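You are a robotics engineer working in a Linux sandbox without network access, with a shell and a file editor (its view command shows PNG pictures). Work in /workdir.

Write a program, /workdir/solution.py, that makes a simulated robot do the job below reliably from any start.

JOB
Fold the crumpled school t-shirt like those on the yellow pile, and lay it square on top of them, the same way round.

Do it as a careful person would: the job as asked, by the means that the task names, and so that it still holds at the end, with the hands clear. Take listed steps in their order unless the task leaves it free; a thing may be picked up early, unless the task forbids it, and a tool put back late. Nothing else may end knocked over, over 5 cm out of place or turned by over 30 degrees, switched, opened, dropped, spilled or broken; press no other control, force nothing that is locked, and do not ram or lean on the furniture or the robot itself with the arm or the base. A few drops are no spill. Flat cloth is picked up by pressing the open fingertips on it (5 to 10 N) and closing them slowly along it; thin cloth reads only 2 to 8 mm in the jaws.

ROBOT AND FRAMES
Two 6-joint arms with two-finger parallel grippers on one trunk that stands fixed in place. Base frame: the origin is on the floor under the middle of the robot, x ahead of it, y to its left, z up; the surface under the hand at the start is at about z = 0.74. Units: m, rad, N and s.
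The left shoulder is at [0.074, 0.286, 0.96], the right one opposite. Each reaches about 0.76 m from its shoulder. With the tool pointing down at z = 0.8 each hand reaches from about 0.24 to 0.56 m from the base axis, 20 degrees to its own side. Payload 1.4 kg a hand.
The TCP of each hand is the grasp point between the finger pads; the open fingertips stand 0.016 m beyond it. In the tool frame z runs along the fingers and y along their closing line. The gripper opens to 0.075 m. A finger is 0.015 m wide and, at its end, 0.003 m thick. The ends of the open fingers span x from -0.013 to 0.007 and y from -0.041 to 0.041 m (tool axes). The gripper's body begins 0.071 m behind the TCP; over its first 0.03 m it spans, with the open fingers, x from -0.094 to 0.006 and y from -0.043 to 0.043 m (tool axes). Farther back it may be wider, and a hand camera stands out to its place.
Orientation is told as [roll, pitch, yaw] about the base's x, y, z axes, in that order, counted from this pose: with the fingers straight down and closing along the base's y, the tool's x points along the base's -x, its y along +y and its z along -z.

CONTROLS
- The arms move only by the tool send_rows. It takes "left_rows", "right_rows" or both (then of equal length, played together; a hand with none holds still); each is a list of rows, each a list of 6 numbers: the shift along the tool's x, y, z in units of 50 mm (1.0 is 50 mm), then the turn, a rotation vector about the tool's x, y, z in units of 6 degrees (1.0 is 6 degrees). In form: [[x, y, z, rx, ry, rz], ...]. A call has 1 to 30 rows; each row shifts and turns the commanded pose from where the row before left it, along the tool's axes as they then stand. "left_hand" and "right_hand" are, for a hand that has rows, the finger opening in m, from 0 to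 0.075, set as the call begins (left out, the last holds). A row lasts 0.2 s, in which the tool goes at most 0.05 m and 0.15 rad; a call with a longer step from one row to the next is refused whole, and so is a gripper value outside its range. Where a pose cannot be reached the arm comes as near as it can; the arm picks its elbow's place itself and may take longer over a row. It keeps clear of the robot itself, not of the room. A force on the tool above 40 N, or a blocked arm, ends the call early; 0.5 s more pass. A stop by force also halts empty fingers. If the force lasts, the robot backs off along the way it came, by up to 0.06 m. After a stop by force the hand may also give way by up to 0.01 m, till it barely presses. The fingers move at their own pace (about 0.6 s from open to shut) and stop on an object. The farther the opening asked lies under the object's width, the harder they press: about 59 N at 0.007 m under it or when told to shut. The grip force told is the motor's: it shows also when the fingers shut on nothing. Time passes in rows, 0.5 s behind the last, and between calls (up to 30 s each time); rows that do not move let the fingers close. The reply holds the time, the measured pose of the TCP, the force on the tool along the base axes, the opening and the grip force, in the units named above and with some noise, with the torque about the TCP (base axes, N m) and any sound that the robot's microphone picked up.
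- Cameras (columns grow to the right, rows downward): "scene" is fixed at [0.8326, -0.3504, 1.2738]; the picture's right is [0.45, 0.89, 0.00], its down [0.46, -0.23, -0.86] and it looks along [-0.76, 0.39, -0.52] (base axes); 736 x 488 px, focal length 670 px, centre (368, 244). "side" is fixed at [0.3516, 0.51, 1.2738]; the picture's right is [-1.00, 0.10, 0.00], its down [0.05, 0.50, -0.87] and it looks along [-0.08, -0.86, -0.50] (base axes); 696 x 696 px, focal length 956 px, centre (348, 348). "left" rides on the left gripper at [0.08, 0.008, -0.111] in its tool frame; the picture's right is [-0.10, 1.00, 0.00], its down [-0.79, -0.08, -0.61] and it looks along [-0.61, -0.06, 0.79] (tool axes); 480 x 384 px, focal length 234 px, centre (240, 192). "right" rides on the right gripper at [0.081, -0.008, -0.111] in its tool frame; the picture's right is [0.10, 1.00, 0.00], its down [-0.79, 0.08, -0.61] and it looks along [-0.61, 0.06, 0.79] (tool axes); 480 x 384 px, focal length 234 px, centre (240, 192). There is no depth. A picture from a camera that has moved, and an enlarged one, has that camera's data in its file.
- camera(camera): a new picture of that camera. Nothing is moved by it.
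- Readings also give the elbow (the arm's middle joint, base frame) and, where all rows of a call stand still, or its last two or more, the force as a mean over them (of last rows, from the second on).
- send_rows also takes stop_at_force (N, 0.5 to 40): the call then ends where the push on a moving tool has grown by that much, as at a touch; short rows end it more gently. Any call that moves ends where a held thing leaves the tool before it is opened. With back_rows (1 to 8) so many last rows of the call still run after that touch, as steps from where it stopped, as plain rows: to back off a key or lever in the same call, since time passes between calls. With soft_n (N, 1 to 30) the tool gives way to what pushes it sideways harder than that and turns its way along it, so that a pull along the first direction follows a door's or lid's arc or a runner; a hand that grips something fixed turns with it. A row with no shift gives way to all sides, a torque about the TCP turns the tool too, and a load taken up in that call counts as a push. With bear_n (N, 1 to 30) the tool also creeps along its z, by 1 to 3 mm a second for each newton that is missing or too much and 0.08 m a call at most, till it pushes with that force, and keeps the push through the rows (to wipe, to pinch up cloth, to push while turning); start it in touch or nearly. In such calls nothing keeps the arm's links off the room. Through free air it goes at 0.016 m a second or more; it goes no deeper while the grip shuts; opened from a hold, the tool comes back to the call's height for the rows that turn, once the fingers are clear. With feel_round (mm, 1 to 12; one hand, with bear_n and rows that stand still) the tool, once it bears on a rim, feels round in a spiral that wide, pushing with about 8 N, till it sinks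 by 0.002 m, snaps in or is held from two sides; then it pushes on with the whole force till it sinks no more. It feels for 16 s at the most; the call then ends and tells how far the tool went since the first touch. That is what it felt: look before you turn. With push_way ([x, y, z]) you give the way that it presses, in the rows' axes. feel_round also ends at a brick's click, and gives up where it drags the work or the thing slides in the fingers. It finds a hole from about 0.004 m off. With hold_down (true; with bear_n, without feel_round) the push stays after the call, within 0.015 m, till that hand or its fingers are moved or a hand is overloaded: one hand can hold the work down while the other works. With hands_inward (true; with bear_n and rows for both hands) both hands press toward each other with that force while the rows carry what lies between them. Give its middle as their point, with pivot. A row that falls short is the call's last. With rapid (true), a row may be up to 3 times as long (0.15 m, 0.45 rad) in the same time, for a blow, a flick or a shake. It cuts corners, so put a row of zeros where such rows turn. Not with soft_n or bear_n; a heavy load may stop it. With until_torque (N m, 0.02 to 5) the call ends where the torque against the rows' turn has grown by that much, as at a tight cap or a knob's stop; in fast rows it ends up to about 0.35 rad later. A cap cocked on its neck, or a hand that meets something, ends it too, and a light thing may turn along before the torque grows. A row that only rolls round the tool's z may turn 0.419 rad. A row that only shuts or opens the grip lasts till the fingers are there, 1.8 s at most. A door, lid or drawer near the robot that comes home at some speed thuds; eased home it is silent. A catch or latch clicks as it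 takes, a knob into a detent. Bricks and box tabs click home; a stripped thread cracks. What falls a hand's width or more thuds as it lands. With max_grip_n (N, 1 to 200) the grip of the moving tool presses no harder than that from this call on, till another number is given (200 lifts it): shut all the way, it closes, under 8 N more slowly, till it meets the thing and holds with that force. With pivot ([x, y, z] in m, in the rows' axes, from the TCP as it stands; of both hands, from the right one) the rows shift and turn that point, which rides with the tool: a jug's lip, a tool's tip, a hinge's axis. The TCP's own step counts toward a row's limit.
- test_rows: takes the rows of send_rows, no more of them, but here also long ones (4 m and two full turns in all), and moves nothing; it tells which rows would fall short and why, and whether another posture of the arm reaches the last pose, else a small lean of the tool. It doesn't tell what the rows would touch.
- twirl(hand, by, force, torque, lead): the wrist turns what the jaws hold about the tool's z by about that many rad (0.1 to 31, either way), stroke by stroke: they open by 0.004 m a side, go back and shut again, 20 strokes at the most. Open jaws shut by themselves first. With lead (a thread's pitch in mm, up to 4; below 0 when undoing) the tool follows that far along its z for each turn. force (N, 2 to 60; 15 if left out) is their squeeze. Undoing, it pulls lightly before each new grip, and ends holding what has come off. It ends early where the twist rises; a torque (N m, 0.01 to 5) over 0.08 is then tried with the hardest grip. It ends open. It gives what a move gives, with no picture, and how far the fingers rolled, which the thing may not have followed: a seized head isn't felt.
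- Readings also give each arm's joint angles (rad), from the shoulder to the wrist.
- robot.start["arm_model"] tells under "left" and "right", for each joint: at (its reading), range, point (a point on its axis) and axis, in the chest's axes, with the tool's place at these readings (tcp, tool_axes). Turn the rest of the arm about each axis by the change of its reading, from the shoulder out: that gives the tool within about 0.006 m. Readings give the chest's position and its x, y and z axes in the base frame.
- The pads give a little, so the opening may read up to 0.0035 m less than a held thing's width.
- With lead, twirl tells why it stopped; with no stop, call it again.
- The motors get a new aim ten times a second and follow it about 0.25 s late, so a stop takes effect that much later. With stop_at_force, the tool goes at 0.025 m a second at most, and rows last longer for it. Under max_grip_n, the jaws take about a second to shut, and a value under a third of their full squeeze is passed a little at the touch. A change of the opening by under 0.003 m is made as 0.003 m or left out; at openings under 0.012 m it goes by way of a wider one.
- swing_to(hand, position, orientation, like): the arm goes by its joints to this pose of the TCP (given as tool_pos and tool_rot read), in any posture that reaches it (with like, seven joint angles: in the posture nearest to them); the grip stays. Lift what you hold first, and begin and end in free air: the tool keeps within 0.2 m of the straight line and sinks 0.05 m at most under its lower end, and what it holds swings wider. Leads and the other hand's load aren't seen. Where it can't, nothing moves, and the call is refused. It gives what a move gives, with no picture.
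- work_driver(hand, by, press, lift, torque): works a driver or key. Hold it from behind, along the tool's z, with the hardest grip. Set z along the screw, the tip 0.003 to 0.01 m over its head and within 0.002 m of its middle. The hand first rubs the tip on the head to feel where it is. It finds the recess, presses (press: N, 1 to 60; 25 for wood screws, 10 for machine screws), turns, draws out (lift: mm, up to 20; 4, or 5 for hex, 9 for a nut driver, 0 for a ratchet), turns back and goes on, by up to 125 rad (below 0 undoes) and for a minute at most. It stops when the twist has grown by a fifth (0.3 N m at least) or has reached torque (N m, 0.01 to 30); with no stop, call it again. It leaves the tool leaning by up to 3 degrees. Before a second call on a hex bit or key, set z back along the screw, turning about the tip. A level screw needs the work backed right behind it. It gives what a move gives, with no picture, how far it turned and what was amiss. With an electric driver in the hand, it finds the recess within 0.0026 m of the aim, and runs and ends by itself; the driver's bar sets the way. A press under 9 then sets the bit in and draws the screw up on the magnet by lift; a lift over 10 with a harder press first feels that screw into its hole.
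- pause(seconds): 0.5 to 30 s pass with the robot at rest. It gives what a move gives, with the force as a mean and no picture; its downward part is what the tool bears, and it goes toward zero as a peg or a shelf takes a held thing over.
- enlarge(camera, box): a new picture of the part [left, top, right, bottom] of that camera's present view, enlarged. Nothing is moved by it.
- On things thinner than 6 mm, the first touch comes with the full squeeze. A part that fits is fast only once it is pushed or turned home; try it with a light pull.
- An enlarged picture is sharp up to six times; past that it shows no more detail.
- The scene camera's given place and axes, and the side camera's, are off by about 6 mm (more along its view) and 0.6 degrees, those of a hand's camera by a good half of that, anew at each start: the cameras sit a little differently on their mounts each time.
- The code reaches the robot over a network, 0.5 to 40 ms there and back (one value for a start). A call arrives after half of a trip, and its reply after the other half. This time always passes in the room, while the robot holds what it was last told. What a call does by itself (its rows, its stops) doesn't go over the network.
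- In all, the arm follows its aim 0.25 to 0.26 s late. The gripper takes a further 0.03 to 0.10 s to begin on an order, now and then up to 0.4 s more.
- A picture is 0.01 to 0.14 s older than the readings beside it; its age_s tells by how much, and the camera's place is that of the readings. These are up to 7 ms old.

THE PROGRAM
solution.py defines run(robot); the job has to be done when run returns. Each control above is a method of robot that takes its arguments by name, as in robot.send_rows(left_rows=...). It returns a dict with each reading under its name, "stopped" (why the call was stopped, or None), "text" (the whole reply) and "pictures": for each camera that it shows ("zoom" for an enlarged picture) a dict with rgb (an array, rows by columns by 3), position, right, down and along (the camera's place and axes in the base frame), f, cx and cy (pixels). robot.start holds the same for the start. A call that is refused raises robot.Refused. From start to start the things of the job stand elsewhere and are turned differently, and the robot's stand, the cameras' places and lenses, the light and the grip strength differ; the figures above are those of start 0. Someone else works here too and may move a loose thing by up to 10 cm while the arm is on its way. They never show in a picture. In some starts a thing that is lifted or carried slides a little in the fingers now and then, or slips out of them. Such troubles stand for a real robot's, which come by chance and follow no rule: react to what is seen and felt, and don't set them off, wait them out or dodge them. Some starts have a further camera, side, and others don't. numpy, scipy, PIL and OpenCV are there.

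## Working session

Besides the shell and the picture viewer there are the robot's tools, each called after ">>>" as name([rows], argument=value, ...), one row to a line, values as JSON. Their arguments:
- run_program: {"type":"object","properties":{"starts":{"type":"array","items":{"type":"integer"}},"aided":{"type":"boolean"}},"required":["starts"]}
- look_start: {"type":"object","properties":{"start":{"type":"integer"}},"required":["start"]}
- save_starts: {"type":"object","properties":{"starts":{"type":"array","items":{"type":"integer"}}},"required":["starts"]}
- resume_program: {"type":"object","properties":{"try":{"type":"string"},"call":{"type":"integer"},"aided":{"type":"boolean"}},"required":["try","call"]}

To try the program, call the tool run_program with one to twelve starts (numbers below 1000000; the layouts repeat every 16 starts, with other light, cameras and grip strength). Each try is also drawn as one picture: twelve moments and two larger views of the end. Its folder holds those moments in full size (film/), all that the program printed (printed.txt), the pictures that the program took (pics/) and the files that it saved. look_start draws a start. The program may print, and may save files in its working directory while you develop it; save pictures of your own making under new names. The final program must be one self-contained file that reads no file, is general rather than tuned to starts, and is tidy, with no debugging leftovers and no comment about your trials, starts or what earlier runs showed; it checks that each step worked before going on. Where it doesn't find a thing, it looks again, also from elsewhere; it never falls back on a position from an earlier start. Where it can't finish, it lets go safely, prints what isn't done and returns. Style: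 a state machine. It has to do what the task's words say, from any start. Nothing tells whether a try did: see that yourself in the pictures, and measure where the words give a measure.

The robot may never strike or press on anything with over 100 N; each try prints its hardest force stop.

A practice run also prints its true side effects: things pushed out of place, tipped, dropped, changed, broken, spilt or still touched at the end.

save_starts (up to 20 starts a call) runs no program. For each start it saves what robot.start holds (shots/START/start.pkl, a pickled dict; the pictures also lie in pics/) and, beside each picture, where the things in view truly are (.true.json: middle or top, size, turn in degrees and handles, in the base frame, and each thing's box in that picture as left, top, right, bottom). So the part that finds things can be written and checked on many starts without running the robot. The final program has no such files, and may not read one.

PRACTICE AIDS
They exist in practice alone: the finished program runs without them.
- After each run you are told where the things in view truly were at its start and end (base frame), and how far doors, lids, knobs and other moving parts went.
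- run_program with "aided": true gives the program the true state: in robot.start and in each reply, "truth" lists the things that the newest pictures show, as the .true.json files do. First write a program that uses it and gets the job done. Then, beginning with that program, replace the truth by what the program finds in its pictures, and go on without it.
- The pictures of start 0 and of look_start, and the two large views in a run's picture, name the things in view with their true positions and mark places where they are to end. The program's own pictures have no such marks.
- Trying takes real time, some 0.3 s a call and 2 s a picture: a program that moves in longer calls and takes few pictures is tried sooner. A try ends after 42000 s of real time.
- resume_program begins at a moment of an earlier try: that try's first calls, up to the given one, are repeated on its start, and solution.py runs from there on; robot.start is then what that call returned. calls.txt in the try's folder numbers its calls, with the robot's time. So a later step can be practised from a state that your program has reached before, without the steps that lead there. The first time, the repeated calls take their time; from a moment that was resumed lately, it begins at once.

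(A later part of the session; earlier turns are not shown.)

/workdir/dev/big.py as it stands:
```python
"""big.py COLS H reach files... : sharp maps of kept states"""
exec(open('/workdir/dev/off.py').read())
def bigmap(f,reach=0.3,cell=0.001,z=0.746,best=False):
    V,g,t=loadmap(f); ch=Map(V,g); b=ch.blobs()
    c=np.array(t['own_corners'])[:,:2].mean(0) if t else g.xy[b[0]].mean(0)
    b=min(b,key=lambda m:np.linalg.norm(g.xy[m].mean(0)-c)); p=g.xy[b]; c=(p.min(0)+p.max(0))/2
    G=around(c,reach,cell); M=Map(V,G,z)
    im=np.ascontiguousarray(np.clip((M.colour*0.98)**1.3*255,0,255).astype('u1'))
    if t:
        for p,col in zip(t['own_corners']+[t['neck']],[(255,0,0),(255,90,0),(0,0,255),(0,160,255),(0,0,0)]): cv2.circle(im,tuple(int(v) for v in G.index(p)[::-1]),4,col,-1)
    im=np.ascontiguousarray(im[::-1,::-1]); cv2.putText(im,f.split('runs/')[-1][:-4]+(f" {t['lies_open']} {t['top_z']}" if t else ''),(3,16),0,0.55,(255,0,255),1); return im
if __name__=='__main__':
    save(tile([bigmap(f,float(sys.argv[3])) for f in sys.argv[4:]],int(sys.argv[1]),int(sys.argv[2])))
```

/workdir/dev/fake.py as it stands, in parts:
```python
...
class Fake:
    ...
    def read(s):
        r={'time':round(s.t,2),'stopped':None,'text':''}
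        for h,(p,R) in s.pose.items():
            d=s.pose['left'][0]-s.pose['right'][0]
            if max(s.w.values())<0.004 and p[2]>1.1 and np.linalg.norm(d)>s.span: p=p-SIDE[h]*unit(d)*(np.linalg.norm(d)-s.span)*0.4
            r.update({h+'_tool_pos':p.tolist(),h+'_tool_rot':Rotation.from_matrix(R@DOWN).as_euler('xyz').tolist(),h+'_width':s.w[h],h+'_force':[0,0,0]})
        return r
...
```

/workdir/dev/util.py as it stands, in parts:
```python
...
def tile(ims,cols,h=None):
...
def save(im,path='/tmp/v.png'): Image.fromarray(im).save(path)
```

View /tmp/v1.png

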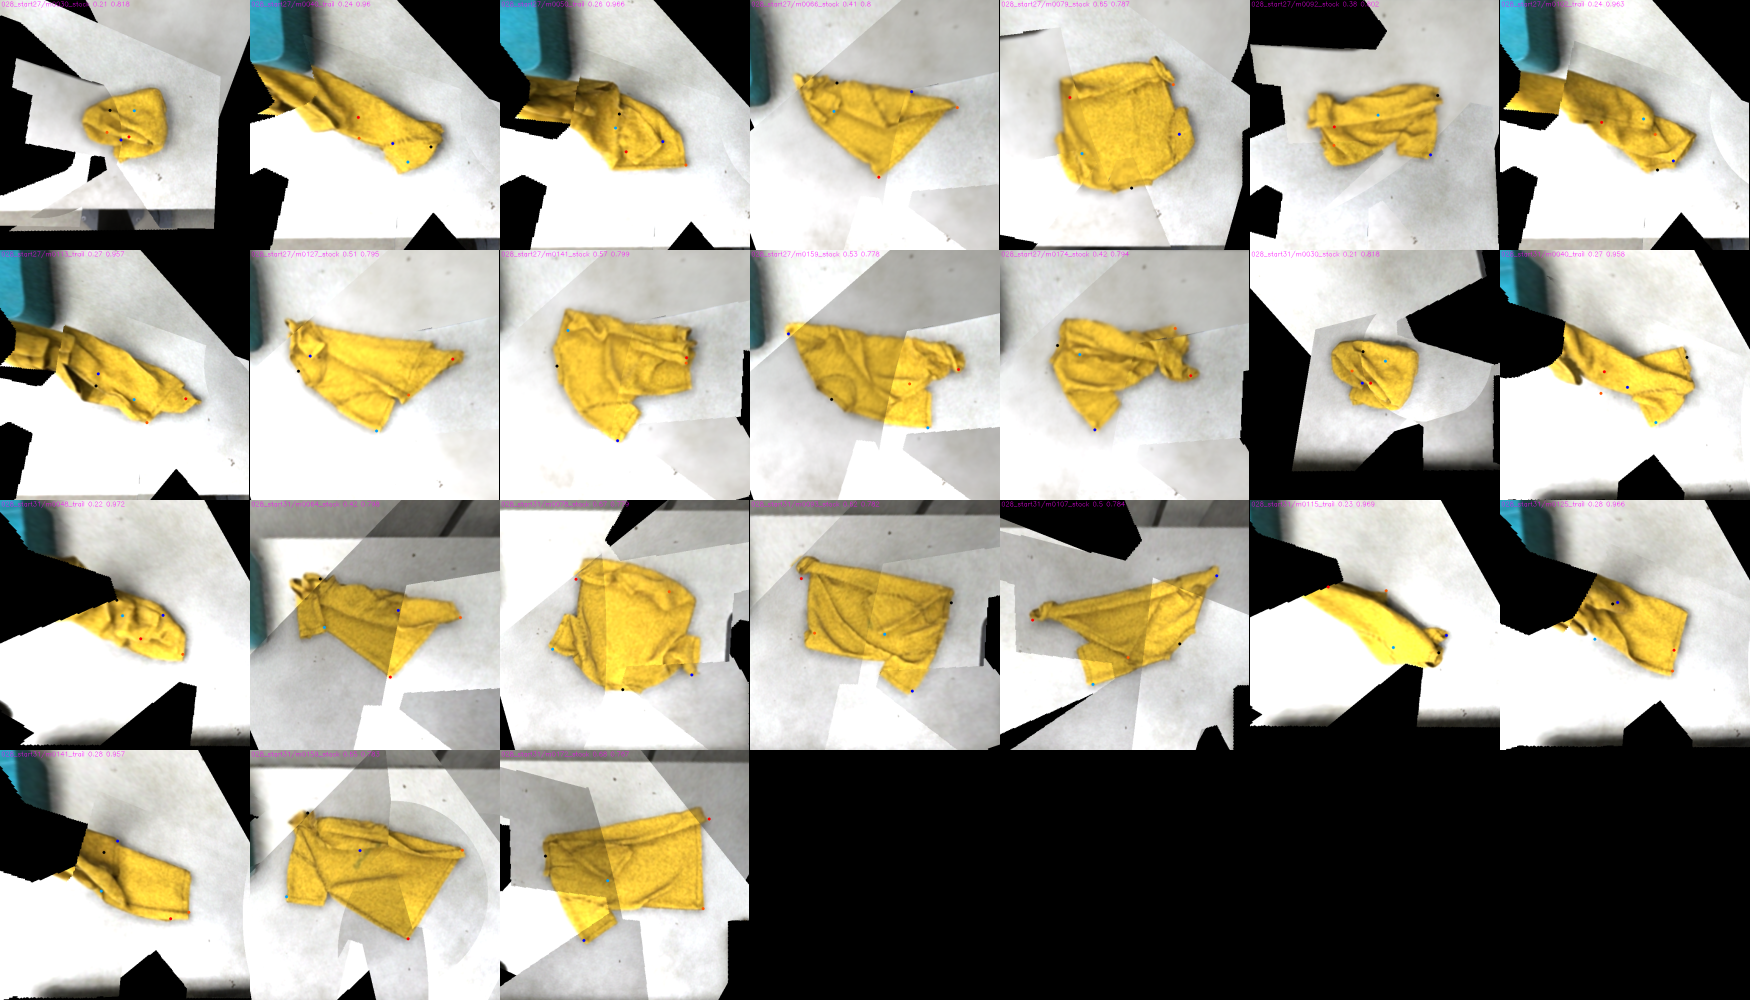

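View /tmp/v2.png

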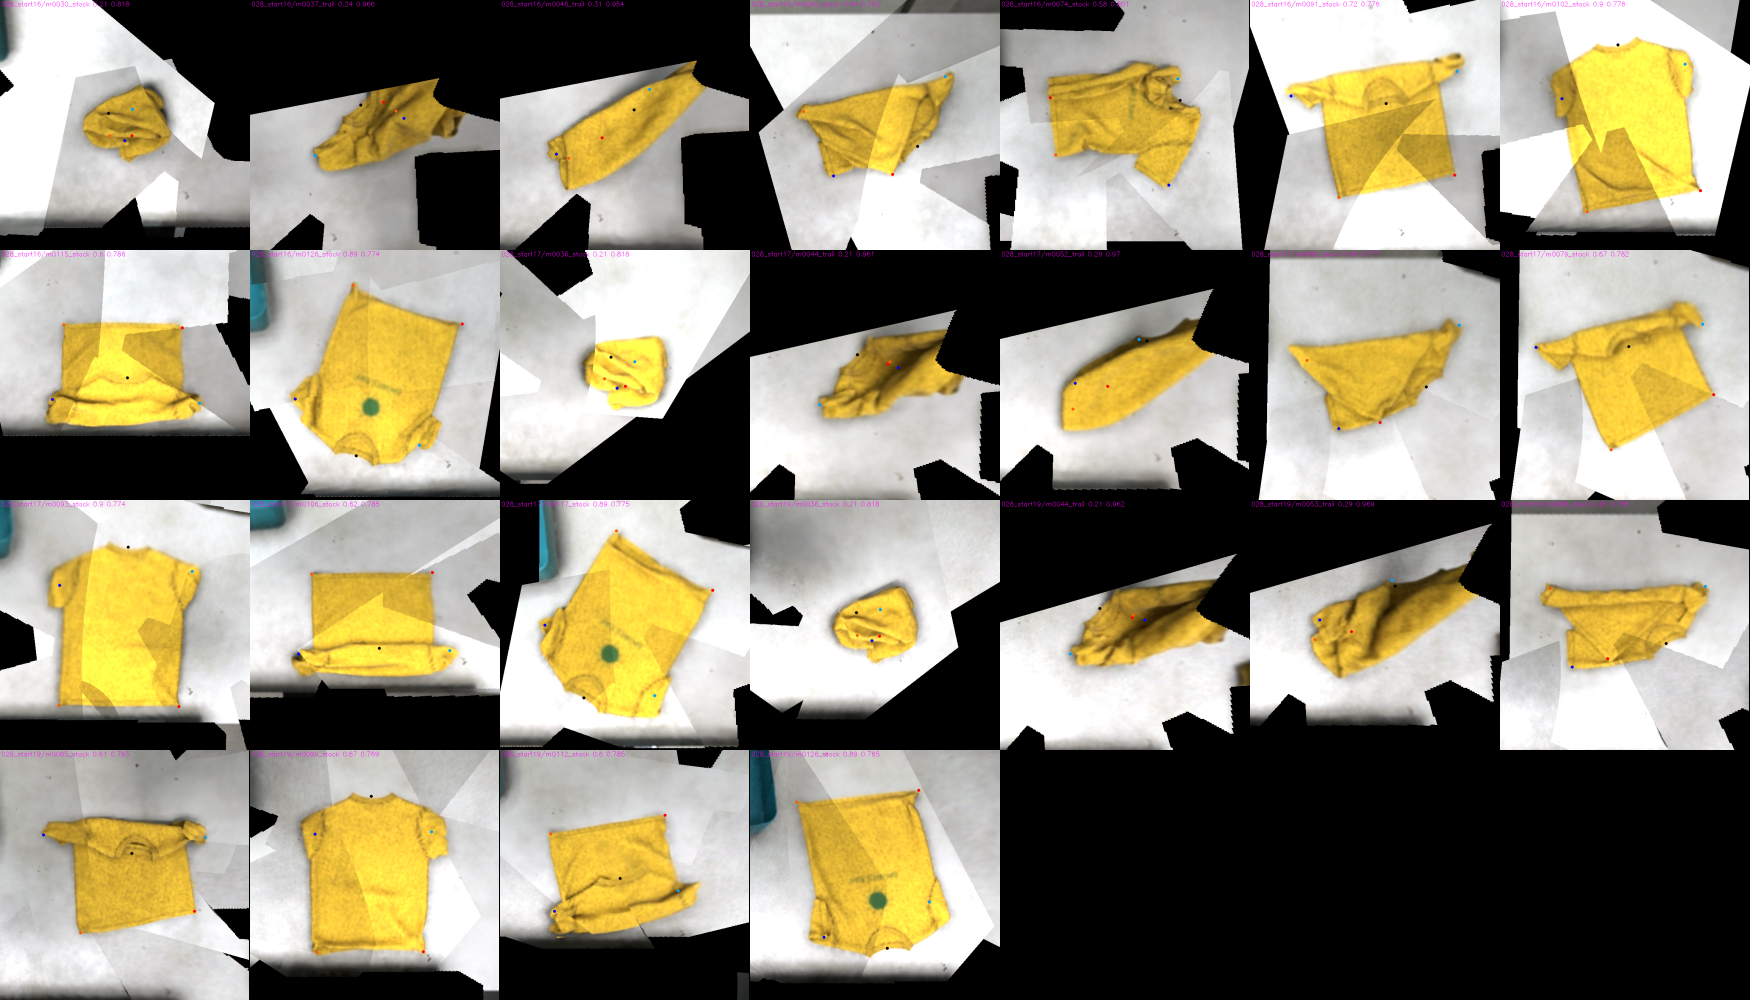

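```bash
cd /workdir; python - <<'E'
import sys,glob; sys.path.insert(0,'dev')
from util import *
from PIL import Image
import numpy as np
__name__='x'
exec(open('/workdir/dev/big.py').read())
ims=[]
for s in (16,17,22,23,24,25):
    ims.append(bigmap(sorted(glob.glob(f'/workdir/runs/028_start{s}/m*stacked.pkl'))[-1],0.17,0.0006,z=0.79))
    ims.append(np.array(Image.open(sorted(glob.glob(f'/workdir/runs/028_start{s}/s*_end_scene.jpg'))[-1])))
save(tile(ims,4,380))
E
for s in 16 17 22 23 24 25 19; do echo == $s; grep -E "\] (packet|on pile|half|second) " runs/028_start$s/log.txt | grep -v truth | sed 's/np.float64//g; s/array//g' | awk '{ $2=""; $3=""; print }' | cut -c1-170; done
```

```text
== 16
[137   half 0.957 -1 [ 0.443 -0.198] [-0.342 0.94 ] [0.281 0.005]
[137   second [ 0.45 -0.195] [-0.377 0.926] [0.093 0.085] [-0.075 -0.083] 0.012
[148   packet [ 0.37 -0.009] [-0.383 0.924] [0.429 0.175 1. 0.009] [0.075 0.005] 0.7594883241605309
[172   packet [ 0.376 -0.01 ] [-0.358 0.934] [0.407 0.181 0.987 0.014] [0.069 0.006] 0.761747846188176
[189   packet [ 0.411 -0.116] [-0.375 0.927] [0.223 0.185 0.999 0.016] [-0.023 0.003] 0.7719864567402661
[198   packet [ 0.609 -0.462] [ 0.998 -0.061] [0.222 0.191 0.994 0.01 ] [-0.02 -0. ] 0.7572066864223999
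[212   on pile [ 0.326 -0.479 0.797] pile [ 0.35 -0.464] 0.0 shift [-0.002 0.017] 0.123 0.031
[223   on pile [ 0.33 -0.467 0.8 ] pile [ 0.35 -0.464] 0.0 shift [-0.005 0.006] 0.035 0.012
== 17
[128   half 0.94 -1 [ 0.365 -0.327] [0. 1.] [0.272 0.002]
[128   second [ 0.381 -0.336] [-0.065 0.998] [0.099 0.086] [-0.069 -0.082] 0.007
[142   packet [ 0.352 -0.128] [-0.026 1. ] [0.418 0.166 1. 0.01 ] [0.075 0. ] 0.770286892304493
[159   packet [ 0.341 -0.242] [-0.415 0.91 ] [0.22 0.186 0.927 0.015] [-0.023 0.014] 0.7886903921606878
[168   packet [ 0.617 -0.698] [0.989 0.148] [0.217 0.184 0.932 0.015] [-0.018 0.006] 0.7720651469902714
[182   on pile [ 0.333 -0.696 0.808] pile [ 0.374 -0.711] 0.0 shift [ 0.019 -0.01 ] -0.018 0.023
[193   on pile [ 0.345 -0.696 0.804] pile [ 0.351 -0.712] -0.035 shift [-0.016 -0.01 ] -0.07 0.026
[204   on pile [ 0.342 -0.7 0.805] pile [ 0.351 -0.71 ] -0.018 shift [-0.011 -0.004] 0.035 0.016
== 22
[118   half 0.959 -1 [ 0.447 -0.193] [-0.342 0.94 ] [0.284 0.002]
[118   second [ 0.444 -0.192] [-0.331 0.944] [0.089 0.089] [-0.081 -0.081] 0.009
[129   packet [ 0.37 -0.003] [-0.326 0.946] [0.422 0.171 1.002 0.01 ] [ 0.078 -0. ] 0.758761824382248
[146   packet [ 0.406 -0.102] [-0.367 0.93 ] [0.21 0.18 1.004 0.01 ] [-0.022 0.001] 0.7705788728564577
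[155   packet [ 0.646 -0.518] [ 1. -0.026] [0.214 0.182 1.001 0.009] [-0.018 -0.003] 0.7569147168028683
[169   on pile [ 0.377 -0.518 0.801] pile [ 0.399 -0.516] 0.0 shift [-0.001 -0.004] -0.018 0.006
== 23
[89   half 0.943 -1 [0.291 0.088] [ 0.94 -0.342] [0.282 0.006]
[89   second [0.291 0.088] [ 0.944 -0.33 ] [0.095 0.074] [-0.07 -0.091] 0.011
[100   packet [0.485 0.018] [ 0.94 -0.342] [0.422 0.167 0.997 0.009] [0.077 0.005] 0.754566689818826
[120   packet [0.393 0.069] [ 0.995 -0.105] [0.222 0.181 1.003 0.011] [-0.025 0.005] 0.7693766060975875
[131   packet [ 0.655 -0.391] [0.986 0.165] [0.22 0.184 1.002 0.01 ] [-0.022 0.004] 0.7599045512257628
[140   packet [ 0.663 -0.4 ] [1. 0.026] [0.225 0.185 1.003 0.007] [-0.019 0.004] 0.7549881189501751
[154   on pile [ 0.377 -0.422 0.8 ] pile [ 0.398 -0.416] 0.0 shift [-0.002 0.007] 0.018 0.009
== 24
[86   half 0.935 -1 [ 0.403 -0.133] [-0.174 0.985] [ 0.277 -0.001]
[86   second [ 0.403 -0.134] [-0.18 0.984] [0.076 0.089] [-0.093 -0.081] 0.018
[97   packet [0.366 0.066] [-0.233 0.972] [0.418 0.17 0.996 0.009] [ 0.081 -0. ] 0.7593319181887718
[114   packet [ 0.385 -0.035] [-0.25 0.968] [0.221 0.194 0.987 0.012] [-0.018 0.007] 0.7693911111662832
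[123   packet [ 0.659 -0.303] [1. 0.026] [0.219 0.196 0.987 0.01 ] [-0.017 0.006] 0.7587711944759733
[137   on pile [ 0.383 -0.308 0.798] pile [ 0.4 -0.315] 0.0 shift [-0.004 -0.002] 0.123 0.018
[148   on pile [ 0.38 -0.31 0.797] pile [ 0.4 -0.315] 0.0 shift [-0.002 -0.001] 0.087 0.011
== 25
[86   half 0.902 1 [0.592 0.017] [-0.643 0.766] [ 0.289 -0.002]
[86   second [0.594 0.011] [-0.614 0.79 ] [0.104 0.054] [0.057 0.107] 0.027
[97   packet [0.467 0.172] [-0.695 0.719] [0.412 0.165 0.997 0.014] [ 0.082 -0.009] 0.7519999999999993
[114   packet [0.549 0.094] [-0.731 0.682] [0.23 0.178 0.992 0.012] [-0.014 -0.007] 0.7671236665860568
[124   packet [ 0.536 -0.086] [0.998 0.07 ] [0.222 0.179 0.997 0.011] [-0.011 -0.013] 0.7605227678222773
[132   packet [ 0.551 -0.101] [ 0.999 -0.052] [0.226 0.176 0.998 0.008] [-0.01 -0.012] 0.7628648690738764
[146   on pile [ 0.274 -0.13 0.795] pile [ 0.3 -0.11] 0.0 shift [0.009 0.013] 0.192 0.037
[157   on pile [ 0.284 -0.125 0.797] pile [ 0.307 -0.107] 0.0 shift [0.012 0.008] 0.053 0.02
[168   on pile [ 0.288 -0.123 0.796] pile [ 0.299 -0.105] 0.0 shift [0.001 0.008] 0.035 0.011
== 19
[140   half 0.937 1 [ 0.613 -0.152] [-0.766 0.643] [ 0.292 -0.006]
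[140   second [ 0.614 -0.142] [-0.776 0.63 ] [0.075 0.088] [0.07 0.057] 0.01
[151   packet [ 0.459 -0.004] [-0.749 0.663] [0.427 0.151 1.001 0.013] [0.078 0.011] 0.7604365249303221
[178   packet [0.456 0.008] [-0.772 0.636] [0.417 0.151 0.997 0.008] [0.074 0.01 ] 0.7622568382551291
[201   packet [ 0.536 -0.056] [-0.719 0.695] [0.197 0.157 0.999 0.01 ] [-0.038 0.009] 0.7649700311564777
[212   packet [ 0.474 -0.552] [ 0.009 -1. ] [0.192 0.158 0.987 0.01 ] [-0.035 0.01 ] 0.7721571048240653
[221   packet [ 0.307 -0.928] [ 0.317 -0.948] [0.169 0.159 0.928 0.015] [-0.006 0.008] 0.7579464297528519
[244   packet [ 0.279 -0.927] [ 0.242 -0.97 ] [0.165 0.16 0.936 0.014] [-0.014 0.002] 0.7571084439744407
```

View /tmp/v.png

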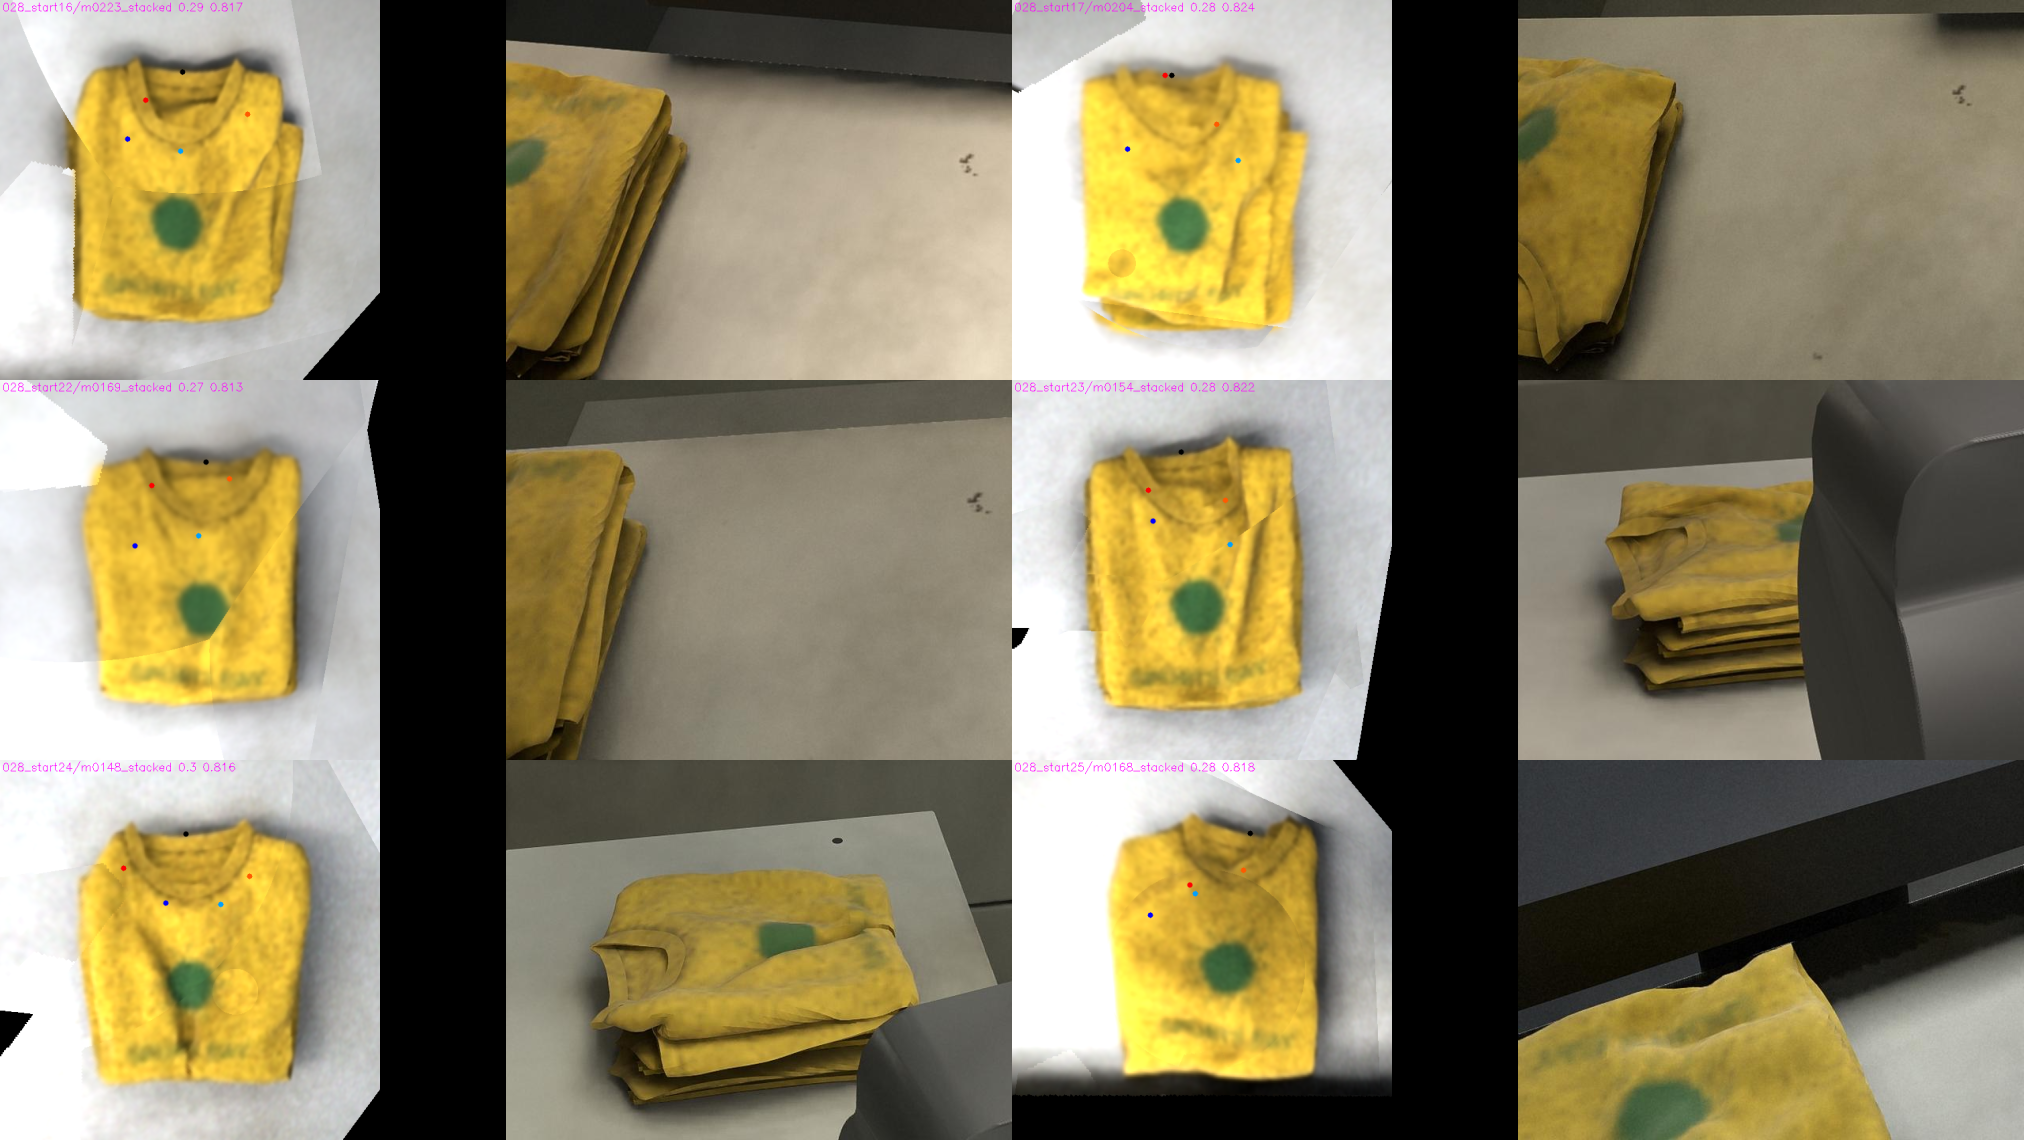

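```bash
cd /workdir; f(){ awk -v a=$2 -v b=$3 '{n=$1; gsub(/\[/,"",n); if (n+0>=a && n+0<=b) print}' runs/028_start$1/log.txt | grep -v truth | sed 's/np.float64//g; s/array//g; s/  */ /g' | cut -c1-330; }; f 16 148 152; f 16 172 177; echo; f 19 151 155;  f 19 178 183; echo; f 21 121 125; f 21 142 146; echo; f 19 201 222
```

```text
[148 276s 6256] STATE take_stock
[148 276s 6256] packet [ 0.37 -0.009] [-0.383 0.924] [0.429 0.175 1. 0.009] [0.075 0.005] 0.7594883241605309
[148 276s 6256] STATE roll
[148 276s 6256] roll 3.25 [('left', ([0.441, 0.017]), ([ 0.393, -0.081, -0.033])), ('right', ([ 0.301, -0.041]), ([0.393, 0.161, 0.067]))]
 149 280.4s dt4.7 real19 l n15 tip[0.442 0.025 0.812] lag[1. 8. 2.] F[-7.0, 8.1, -1.9] w0.0453 | r n15 tip[ 0.304 -0.044 0.815] lag[ 3. -2. 5.] F[-2.9, -6.7, 0.5] w0.045 ['rapid', 'left_hand', 'right_hand'] 
 150 281.5s dt1.1 real25 l n3 tip[0.44 0.024 0.746] lag[-1. 7. 0.] F[-8.8, 7.3, 2.9] w0.0453 | r n3 tip[ 0.301 -0.044 0.75 ] lag[-0. -3. 5.] F[2.8, -3.3, 1.9] w0.045 [] 
 151 282.5s dt1.0 real48 l n2 tip[0.439 0.023 0.744] lag[-1. 7. -1.] F[-6.6, 8.4, 6.0] w0.0453 | r n2 tip[ 0.302 -0.043 0.747] lag[ 1. -1. 2.] F[0.1, -4.7, 3.4] w0.045 ['bear_n'] 
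 152 288.0s dt5.5 real338 l n1 tip[0.439 0.022 0.744] lag[-1. 5. 6.] F[-1.3, 5.8, 6.6] w0.0034 | r n1 tip[ 0.303 -0.043 0.747] lag[ 2. -2. 6.] F[-0.8, -5.3, 0.9] w0.0 ['max_grip_n', 'left_hand', 'right_hand'] 
[152 288s 6687] SETBACK roll the fingers shut on nothing
[152 288s 6687] STATE recover
[172 312s 6878] STATE take_stock
[172 312s 6878] packet [ 0.376 -0.01 ] [-0.358 0.934] [0.407 0.181 0.987 0.014] [0.069 0.006] 0.761747846188176
[172 312s 6878] STATE roll
[172 312s 6878] roll 3.46 [('left', ([ 0.311, -0.049]), ([-2.775, 0.326, 0.125])), ('right', ([0.45 , 0.005]), ([0.367, 0.407, 0.156]))]
 173 320.0s dt7.6 real28 l n29 tip[ 0.312 -0.049 0.809] lag[ 1. -0. -1.] F[-0.9, -1.6, 0.1] w0.0446 | r n29 tip[ 0.444 -0.001 0.81 ] lag[-6. -6. -0.] F[-4.4, -4.1, 0.4] w0.045 ['rapid', 'left_hand', 'right_hand'] 
 174 321.1s dt1.1 real17 l n3 tip[ 0.312 -0.048 0.749] lag[1. 0. 4.] F[-1.5, 4.2, 3.5] w0.0446 | r n3 tip[0.448 0.006 0.749] lag[-2. 1. 4.] F[0.0, 1.3, 5.1] w0.045 [] 
 175 322.1s dt1.0 real29 l n2 tip[ 0.315 -0.048 0.748] lag[3. 1. 3.] F[-2.0, 1.8, 7.4] w0.0445 | r n2 tip[0.449 0.006 0.749] lag[-1. 1. 3.] F[-1.6, -0.7, 5.8] w0.045 ['bear_n'] 
 176 324.0s dt1.9 real65 l n1 tip[ 0.317 -0.048 0.749] lag[6. 1. 7.] F[-0.1, -1.5, 4.6] w0.005 | r n1 tip[0.453 0.006 0.749] lag[3. 1. 6.] F[-3.9, -2.2, 6.6] w0.004 ['max_grip_n', 'left_hand', 'right_hand'] 
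 177 327.5s dt3.5 real178 l n13 tip[ 0.33 -0.094 0.857] lag[3. 2. 2.] F[-2.4, 4.2, 0.1] w0.005 | r n13 tip[ 0.465 -0.042 0.855] lag[-4. -0. -0.] F[1.5, 1.4, -0.6] w0.0038 [] 

[151 254s 5764] STATE take_stock
[151 254s 5764] packet [ 0.459 -0.004] [-0.749 0.663] [0.427 0.151 1.001 0.013] [0.078 0.011] 0.7604365249303221
[151 254s 5764] STATE roll
[151 254s 5764] roll 3.28 [('left', ([0.482, 0.061]), ([-2.295, -0.116, -0.131])), ('right', ([ 0.398, -0.034]), ([0.846, 0.463, 0.523]))]
 152 258.4s dt4.1 real18 l n13 tip[0.479 0.065 0.81 ] lag[-3. 5. 0.] F[5.6, -3.8, -0.5] w0.0446 | r n13 tip[ 0.397 -0.036 0.81 ] lag[-1. -2. -0.] F[0.7, 0.4, 0.9] w0.045 ['rapid', 'left_hand', 'right_hand'] 
 153 259.6s dt1.2 real29 l n3 tip[0.483 0.057 0.748] lag[ 1. -4. 4.] F[-0.3, -0.3, 2.3] w0.0446 | r n3 tip[ 0.396 -0.035 0.747] lag[-2. -0. 2.] F[-4.2, -3.4, 11.3] w0.045 [] 
 154 260.5s dt0.9 real71 l n2 tip[0.482 0.057 0.743] lag[-0. -4. -1.] F[-2.8, 2.1, 3.7] w0.0446 | r n2 tip[ 0.396 -0.034 0.747] lag[-2. -0. 2.] F[-3.5, -3.0, 9.8] w0.045 ['bear_n'] 
 155 266.0s dt5.5 real431 l n1 tip[0.482 0.057 0.744] lag[-0. -4. 6.] F[2.4, -0.4, 4.7] w0.0051 | r n1 tip[ 0.395 -0.034 0.747] lag[-3. 0. 6.] F[-4.2, -2.4, 5.5] w0.0 ['max_grip_n', 'left_hand', 'right_hand'] 
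[155 266s 6314] SETBACK roll the fingers shut on nothing
[155 266s 6314] STATE recover
[178 292s 6547] STATE take_stock
[178 292s 6548] packet [0.456 0.008] [-0.772 0.636] [0.417 0.151 0.997 0.008] [0.074 0.01 ] 0.7622568382551291
[178 292s 6548] STATE roll
[178 292s 6548] roll 3.38 [('left', ([0.478, 0.067]), ([-2.26 , -0.111, -0.135])), ('right', ([ 0.402, -0.025]), ([0.881, 0.5 , 0.606]))]
 179 294.9s dt3.4 real12 l n8 tip[0.478 0.065 0.81 ] lag[ 0. -2. -0.] F[5.4, -4.2, -0.6] w0.0448 | r n8 tip[ 0.403 -0.024 0.812] lag[1. 1. 2.] F[1.4, 0.6, -0.4] w0.045 ['rapid', 'left_hand', 'right_hand'] 
 180 296.0s dt1.1 real22 l n3 tip[0.478 0.068 0.746] lag[0. 1. 1.] F[-1.2, 0.2, 2.5] w0.0448 | r n3 tip[ 0.404 -0.022 0.751] lag[2. 3. 6.] F[-2.4, -1.3, 4.4] w0.045 [] 
 181 296.9s dt0.9 real46 l n2 tip[0.478 0.068 0.743] lag[ 0. 1. -2.] F[-3.5, -0.1, 5.9] w0.0448 | r n2 tip[ 0.405 -0.021 0.751] lag[3. 4. 6.] F[-1.3, -1.6, 6.6] w0.045 ['bear_n'] 
 182 298.8s dt1.9 real116 l n1 tip[0.477 0.068 0.743] lag[-1. 2. 6.] F[3.8, -3.3, 7.0] w0.0046 | r n1 tip[ 0.407 -0.019 0.751] lag[5. 5. 6.] F[0.2, 0.0, 1.9] w0.0034 ['max_grip_n', 'left_hand', 'right_hand'] 
 183 301.9s dt3.1 real152 l n11 tip[0.515 0.04 0.856] lag[-2. 4. 1.] F[-5.2, 2.6, -1.0] w0.0045 | r n11 tip[ 0.44 -0.057 0.857] lag[0. 1. 2.] F[-2.2, -0.9, -0.8] w0.0034 [] 

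[121 206s 4641] STATE take_stock
[121 206s 4642] half 0.948 1 [0.437 0.155] [-0.342 -0.94 ] [ 0.293 -0.002]
[121 206s 4642] STATE second_side
[121 206s 4642] second [0.438 0.154] [-0.355 -0.935] [0.085 0.081] [0.077 0.081] 0.011
[121 206s 4642] tuck 0.27 [('left', ([0.501, 0.103]), ([-1.934, 0. , 0. ])), ('right', ([ 0.381, -0.225]), ([1.208, 0. , 0. ]))]
 122 212.0s dt5.9 real12 l n19 tip[0.502 0.102 0.812] lag[ 1. -1. 2.] F[-6.6, 3.7, 0.6] w0.0398 | r n19 tip[ 0.38 -0.224 0.809] lag[-1. 2. -1.] F[-3.3, -0.4, 1.3] w0.0396 ['rapid', 'left_hand', 'right_hand'] 
 123 213.1s dt1.1 real10 l n3 tip[0.502 0.103 0.747] lag[ 1. -0. 2.] F[-4.7, 2.7, 1.7] w0.0398 | r n3 tip[ 0.381 -0.224 0.745] lag[-0. 1. 0.] F[-2.4, -0.3, 0.2] w0.0396 [] 
 124 214.0s dt0.9 real23 l n2 tip[0.502 0.104 0.743] lag[ 0. 1. -2.] F[-0.8, 0.5, 4.2] w0.0398 | r n2 tip[ 0.38 -0.224 0.742] lag[-1. 1. -3.] F[-0.5, 0.7, 0.6] w0.0396 ['bear_n'] 
 125 219.5s dt5.5 real176 l n1 tip[0.503 0.105 0.743] lag[1. 2. 6.] F[-0.1, -0.5, 3.5] w0.0029 | r n1 tip[ 0.38 -0.225 0.741] lag[-1. 1. 5.] F[0.3, -0.8, -0.7] w0.0002 ['max_grip_n', 'left_hand', 'right_hand'] 
[125 220s 4863] SETBACK second_side the fingers shut on nothing
[125 220s 4863] STATE recover
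[142 240s 4998] STATE take_stock
[142 240s 4998] half 0.924 1 [0.444 0.153] [-0.342 -0.94 ] [ 0.286 -0.011]
[142 240s 4998] STATE second_side
[142 240s 4998] second [0.426 0.16 ] [-0.322 -0.947] [0.068 0.08 ] [0.103 0.091] 0.013
[142 240s 4998] tuck 0.27 [('left', ([0.515, 0.103]), ([-1.898, 0. , 0. ])), ('right', ([ 0.391, -0.224]), ([1.243, 0. , 0. ]))]
 143 243.4s dt3.3 real7 l n8 tip[0.516 0.104 0.813] lag[1. 1. 3.] F[0.9, -0.5, 0.6] w0.04 | r n8 tip[ 0.391 -0.224 0.81 ] lag[-0. 0. -0.] F[-0.8, -0.3, 2.4] w0.0403 ['rapid', 'left_hand', 'right_hand'] 
 144 244.5s dt1.1 real9 l n3 tip[0.515 0.102 0.745] lag[ 0. -1. 0.] F[-0.5, 0.5, 1.5] w0.04 | r n3 tip[ 0.389 -0.225 0.746] lag[-2. -1. 1.] F[-3.9, -1.0, 1.4] w0.0403 [] 
 145 245.4s dt0.9 real26 l n2 tip[0.515 0.103 0.743] lag[ 0. -0. -2.] F[1.8, -1.6, 5.8] w0.04 | r n2 tip[ 0.389 -0.225 0.742] lag[-2. -0. -3.] F[-0.2, -0.1, 1.2] w0.0403 ['bear_n'] 
 146 251.0s dt5.6 real167 l n1 tip[0.516 0.103 0.743] lag[ 1. -0. 6.] F[0.9, -0.9, 5.9] w0.0031 | r n1 tip[ 0.389 -0.225 0.742] lag[-2. -0. 5.] F[0.1, -0.5, 0.4] w0.0 ['max_grip_n', 'left_hand', 'right_hand'] 
[146 251s 5207] SETBACK second_side the fingers shut on nothing
[146 251s 5207] STATE recover

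[201 325s 7120] STATE take_stock
[201 325s 7120] packet [ 0.536 -0.056] [-0.719 0.695] [0.197 0.157 0.999 0.01 ] [-0.038 0.009] 0.7649700311564777
[201 325s 7120] STATE stage
[201 325s 7122] shove right 5.67 9 13 [-1.222 -0.024 0.066] [1.093 0. 0. ] hold [0.015 0.008] [ 0.495 -0.571 0.74 ] 2.48 [-0.431 0.82 ]
 202 331.6s dt6.7 real25 l n19 tip[0.295 0.354 0.982] lag[-1. -1. 0.] F[3.1, -0.5, 0.5] w0.0749 | r n19 tip[ 0.521 -0.05 0.812] lag[1. 1. 2.] F[-7.4, -3.5, -0.7] w0.075 ['rapid', 'right_hand'] 
 203 332.9s dt1.3 real61 r n3 tip[ 0.519 -0.049 0.752] lag[-1. 2. 7.] F[-6.8, -3.5, 9.9] w0.0749 [] 
 204 333.8s dt0.9 real70 r n2 tip[ 0.519 -0.048 0.753] lag[-0. 2. 8.] F[-4.8, -2.7, 8.6] w0.0749 ['bear_n'] 
 205 338.7s dt4.9 real302 r n22 tip[ 0.488 -0.565 0.75 ] lag[-7. 6. 4.] F[-6.1, 5.5, 8.2] w0.075 ['bear_n'] 
 206 339.9s dt1.2 real59 r n3 tip[ 0.495 -0.571 0.849] lag[-0. 0. -1.] F[-5.3, 3.4, -0.4] w0.075 [] 
 207 342.4s dt2.5 real9 r n9 tip[ 0.489 -0.512 1.184] lag[ 2. 3. -0.] F[2.9, -0.7, 3.2] w0.075 ['rapid', 'right_hand'] 
 209 344.2s dt1.8 real6 r n5 tip[ 0.553 -0.448 1.104] lag[3. 1. 4.] F[-6.0, -0.2, -4.1] w0.075 ['rapid', 'right_hand'] 
 211 346.9s dt2.7 real7 r n8 tip[ 0.478 -0.656 0.933] lag[-0. -1. 2.] F[-4.5, 1.9, -0.6] w0.075 ['rapid', 'right_hand'] 
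[212 347s 7667] STATE take_stock
[212 347s 7668] packet [ 0.474 -0.552] [ 0.009 -1. ] [0.192 0.158 0.987 0.01 ] [-0.035 0.01 ] 0.7721571048240653
[212 347s 7668] STATE stage
[212 347s 7669] shove right 2.13 13 13 [-1.396 0. 0. ] [-1.292 0.154 -0.537] hold [-0.059 -0.014] [ 0.254 -0.884 0.74 ] 0.1 [ 0.388 -0.203]
 213 351.8s dt4.9 real16 l n11 tip[0.296 0.354 0.982] lag[ 0. -1. 1.] F[-1.5, -0.5, -1.2] w0.0749 | r n11 tip[ 0.456 -0.491 0.809] lag[-4. 2. -1.] F[-5.2, 3.5, -0.1] w0.075 ['rapid', 'right_hand'] 
 214 353.0s dt1.2 real32 r n3 tip[ 0.459 -0.494 0.748] lag[-1. -1. 3.] F[-1.9, 0.3, 7.4] w0.075 [] 
 215 353.9s dt0.9 real56 r n2 tip[ 0.459 -0.493 0.747] lag[-1. -1. 2.] F[-0.5, 0.0, 7.9] w0.075 ['bear_n'] 
 216 358.4s dt4.5 real245 r n20 tip[ 0.267 -0.905 0.758] lag[ 12. -20. 18.] F[4.2, -5.4, 5.6] w0.0749 ['bear_n'] 
 217 359.7s dt1.3 real57 r n3 tip[ 0.255 -0.889 0.85 ] lag[ 0. -5. -0.] F[3.6, -8.0, -0.5] w0.075 [] 
 218 362.8s dt3.1 real9 r n12 tip[ 0.241 -0.651 1.154] lag[-1. -1. 1.] F[1.4, -1.9, 0.8] w0.075 ['rapid', 'right_hand'] 
 220 364.6s dt1.8 real5 r n5 tip[ 0.17 -0.579 1.199] lag[-0. -1. 3.] F[0.7, 0.0, -0.7] w0.075 ['rapid', 'right_hand'] 
[221 365s 8093] STATE take_stock
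[221 365s 8093] packet [ 0.307 -0.928] [ 0.317 -0.948] [0.169 0.159 0.928 0.015] [-0.006 0.008] 0.7579464297528519
[221 365s 8093] STATE stage
 222 367.4s dt2.8 real7 r n5 tip[ 0.294 -0.581 1.179] lag[ 3. 1. -2.] F[-0.6, 0.0, 0.4] w0.075 ['rapid', 'right_hand'] 
```

```bash
cd /workdir; for s in 16 17 18 19 21 22 23 24 25 26 27 31; do grep -E "\] pile " runs/028_start$s/log.txt | sed 's/np.float64//g; s/array//g; s/  */ /g' | awk -v s=$s '{ $2=""; $3=""; print s, $0 }' | sed -E 's/([0-9]\.[0-9]{3})[0-9]+/\1/g' | cut -c1-130; done; cat dev/off.py; ls runs/028_start19 | head -30
```

```text
16 [27   pile [ 0.351 -0.464] [0.999 0.052] 0.775 0.209 0.177 [-0.032 0.003] 0.996
16 [160   pile [ 0.351 -0.464] [1. 0.] 0.774 0.208 0.177 [-0.032 0.001] 1.005
16 [186   pile [ 0.35 -0.464] [1. 0.] 0.774 0.208 0.177 [-0.032 0.001] 1.005
16 [212   on pile [ 0.326 -0.479 0.797] pile [ 0.35 -0.464] 0.0 shift [-0.002 0.017] 0.123 0.031
16 [223   on pile [ 0.33 -0.467 0.8 ] pile [ 0.35 -0.464] 0.0 shift [-0.005 0.006] 0.035 0.012
17 [33   pile [ 0.351 -0.713] [ 1. -0.017] 0.776 0.207 0.178 [-0.032 -0.001] 0.999
17 [156   pile [ 0.351 -0.712] [0.998 0.061] 0.775 0.206 0.178 [-0.032 0.002] 0.997
17 [182   on pile [ 0.333 -0.696 0.808] pile [ 0.374 -0.711] 0.0 shift [ 0.019 -0.01 ] -0.018 0.023
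17 [193   on pile [ 0.345 -0.696 0.804] pile [ 0.351 -0.712] -0.035 shift [-0.016 -0.01 ] -0.07 0.026
17 [204   on pile [ 0.342 -0.7 0.805] pile [ 0.351 -0.71 ] -0.018 shift [-0.011 -0.004] 0.035 0.016
18 [27   pile [ 0.301 -0.415] [ 1. -0.017] 0.775 0.209 0.176 [-0.031 0.001] 1.000
19 [27   pile [ 0.3 -0.717] [0.998 0.061] 0.776 0.207 0.178 [-0.032 0.002] 0.997
19 [33   pile [ 0.3 -0.717] [1. 0.026] 0.777 0.205 0.179 [-0.032 0.002] 0.999
19 [163   pile [ 0.298 -0.717] [1. 0.] 0.777 0.206 0.177 [-0.031 0.001] 1.002
19 [169   pile [ 0.298 -0.716] [1. 0.] 0.776 0.206 0.179 [-0.031 0. ] 1.000
19 [192   pile [ 0.299 -0.718] [1. 0.026] 0.776 0.207 0.178 [-0.031 0.002] 1.000
19 [198   pile [ 0.299 -0.716] [1. 0.] 0.777 0.204 0.179 [-0.032 0. ] 1.007
19 [227   pile [ 0.273 -0.813] [-0.035 0.999] 0.776 0.352 0.225 [0.086 0.04 ] 0.807
19 [233   pile [ 0.269 -0.812] [0. 1.] 0.778 0.347 0.227 [0.083 0.041] 0.791
19 [250   pile [ 0.268 -0.804] [0.105 0.995] 0.778 0.335 0.213 [0.087 0.035] 0.814
19 [256   pile [ 0.267 -0.801] [0.122 0.993] 0.778 0.325 0.214 [0.083 0.036] 0.795
21 [33   pile [ 0.4 -0.662] [1. 0.009] 0.770 0.202 0.172 [-0.029 -0.002] 0.997
21 [133   pile [ 0.404 -0.668] [1. 0.017] 0.774 0.211 0.181 [-0.032 0.002] 0.996
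21 [154   pile [ 0.403 -0.667] [1. 0.017] 0.775 0.210 0.179 [-0.032 0.001] 0.997
22 [27   pile [ 0.4 -0.516] [0.998 0.061] 0.777 0.207 0.175 [-0.031 0.003] 0.998
22 [143   pile [ 0.399 -0.516] [1. 0.] 0.777 0.206 0.175 [-0.031 0.002] 1.006
22 [169   on pile [ 0.377 -0.518 0.801] pile [ 0.399 -0.516] 0.0 shift [-0.001 -0.004] -0.018 0.006
23 [27   pile [ 0.399 -0.415] [1. 0.] 0.775 0.208 0.175 [-0.032 0. ] 1.008
23 [114   pile [ 0.398 -0.416] [0.998 0.061] 0.775 0.208 0.178 [-0.031 0.003] 0.996
23 [154   on pile [ 0.377 -0.422 0.8 ] pile [ 0.398 -0.416] 0.0 shift [-0.002 0.007] 0.018 0.009
24 [27   pile [ 0.4 -0.314] [1. 0.] 0.775 0.208 0.175 [-0.032 0. ] 1.003
24 [111   pile [ 0.4 -0.315] [0.998 0.061] 0.775 0.208 0.175 [-0.031 0.003] 0.998
24 [137   on pile [ 0.383 -0.308 0.798] pile [ 0.4 -0.315] 0.0 shift [-0.004 -0.002] 0.123 0.018
24 [148   on pile [ 0.38 -0.31 0.797] pile [ 0.4 -0.315] 0.0 shift [-0.002 -0.001] 0.087 0.011
25 [27   pile [ 0.299 -0.111] [1. 0.] 0.774 0.212 0.170 [-0.03 -0. ] 1.002
25 [111   pile [ 0.3 -0.11] [1. 0.026] 0.773 0.212 0.173 [-0.03 0.001] 1.000
25 [146   on pile [ 0.274 -0.13 0.795] pile [ 0.3 -0.11] 0.0 shift [0.009 0.013] 0.192 0.037
25 [157   on pile [ 0.284 -0.125 0.797] pile [ 0.307 -0.107] 0.0 shift [0.012 0.008] 0.053 0.02
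25 [168   on pile [ 0.288 -0.123 0.796] pile [ 0.299 -0.105] 0.0 shift [0.001 0.008] 0.035 0.011
26 [33   pile [ 0.404 -0.715] [ 1. -0.017] 0.776 0.207 0.180 [-0.032 0. ] 0.998
27 [27   pile [ 0.401 -0.413] [1. 0.] 0.773 0.208 0.177 [-0.032 0.001] 1.002
31 [27   pile [ 0.298 -0.414] [1. 0.] 0.771 0.210 0.177 [-0.031 0.001] 0.995
import sys,pickle,time,glob; sys.path.insert(0,'/workdir/dev')
from util import *
np.set_printoptions(precision=3, suppress=True, linewidth=200)
exec(''.join(open(f).read() for f in sorted(glob.glob('/workdir/dev/src/*.py'))))
def views008(s,pick=(1,2,3,6,9,10,12)):
    L=pickle.load(open(f'/workdir/runs/008_start{s}/log.pkl','rb'))
    L=[l for l in L if l[0] in SIDE][2:]
    arms={h:Arm(h,L[0][2]) for h in SIDE}; V=[]
    for k,(c,p,r,t) in enumerate(L):
        if k//2 in pick:
            for a in arms.values(): a.note(r)
            V.append(View(c,p,arms))
    for h in SIDE:
        w=table_white([v for v in V if v.hand==h])
        for v in V:
            if v.hand==h: v.classify(w)
    return V,arms,L
def loadmap(path):
    d=pickle.load(open(path,'rb')); V=[]
    for w in d['views']:
        v=View.__new__(View); v.lens=Lens.__new__(Lens); v.lens.__dict__.update({k:x for k,x in w.items() if k not in('rgb','clear','white')}); v.rgb=w['rgb']; v.clear=np.unpackbits(w['clear']).reshape(v.rgb.shape[:2])>0; v.classify(w['white']); V.append(v)
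    g=Grid(d['low'],d['low']+(np.array(d['shape'])-0.5)*d['cell'],d['cell'])
    return V,g,d['truth']
def loadstate(path):
    ns=globals()
    class U(pickle.Unpickler):
        def find_class(s,m,n): return ns[n] if n in ns and m not in('numpy','builtins') and isinstance(ns[n],type) else super().find_class(m,n)
    return U(open(path,'rb')).load()[0]
calls.txt
film
film.png
log.txt
m0033_survey.pkl
m0033_survey.png
m0036_stock.pkl
m0036_stock.png
m0044_trail.pkl
m0044_trail.png
m0053_trail.pkl
m0053_trail.png
m0068_stock.pkl
m0068_stock.png
m0085_stock.pkl
m0085_stock.png
m0099_stock.pkl
m0099_stock.png
m0112_stock.pkl
m0112_stock.png
m0126_stock.pkl
m0126_stock.png
m0140_first.pkl
m0140_first.png
m0151_packet.pkl
m0151_packet.png
m0178_packet.pkl
m0178_packet.png
m0201_packet.pkl
m0201_packet.png
```

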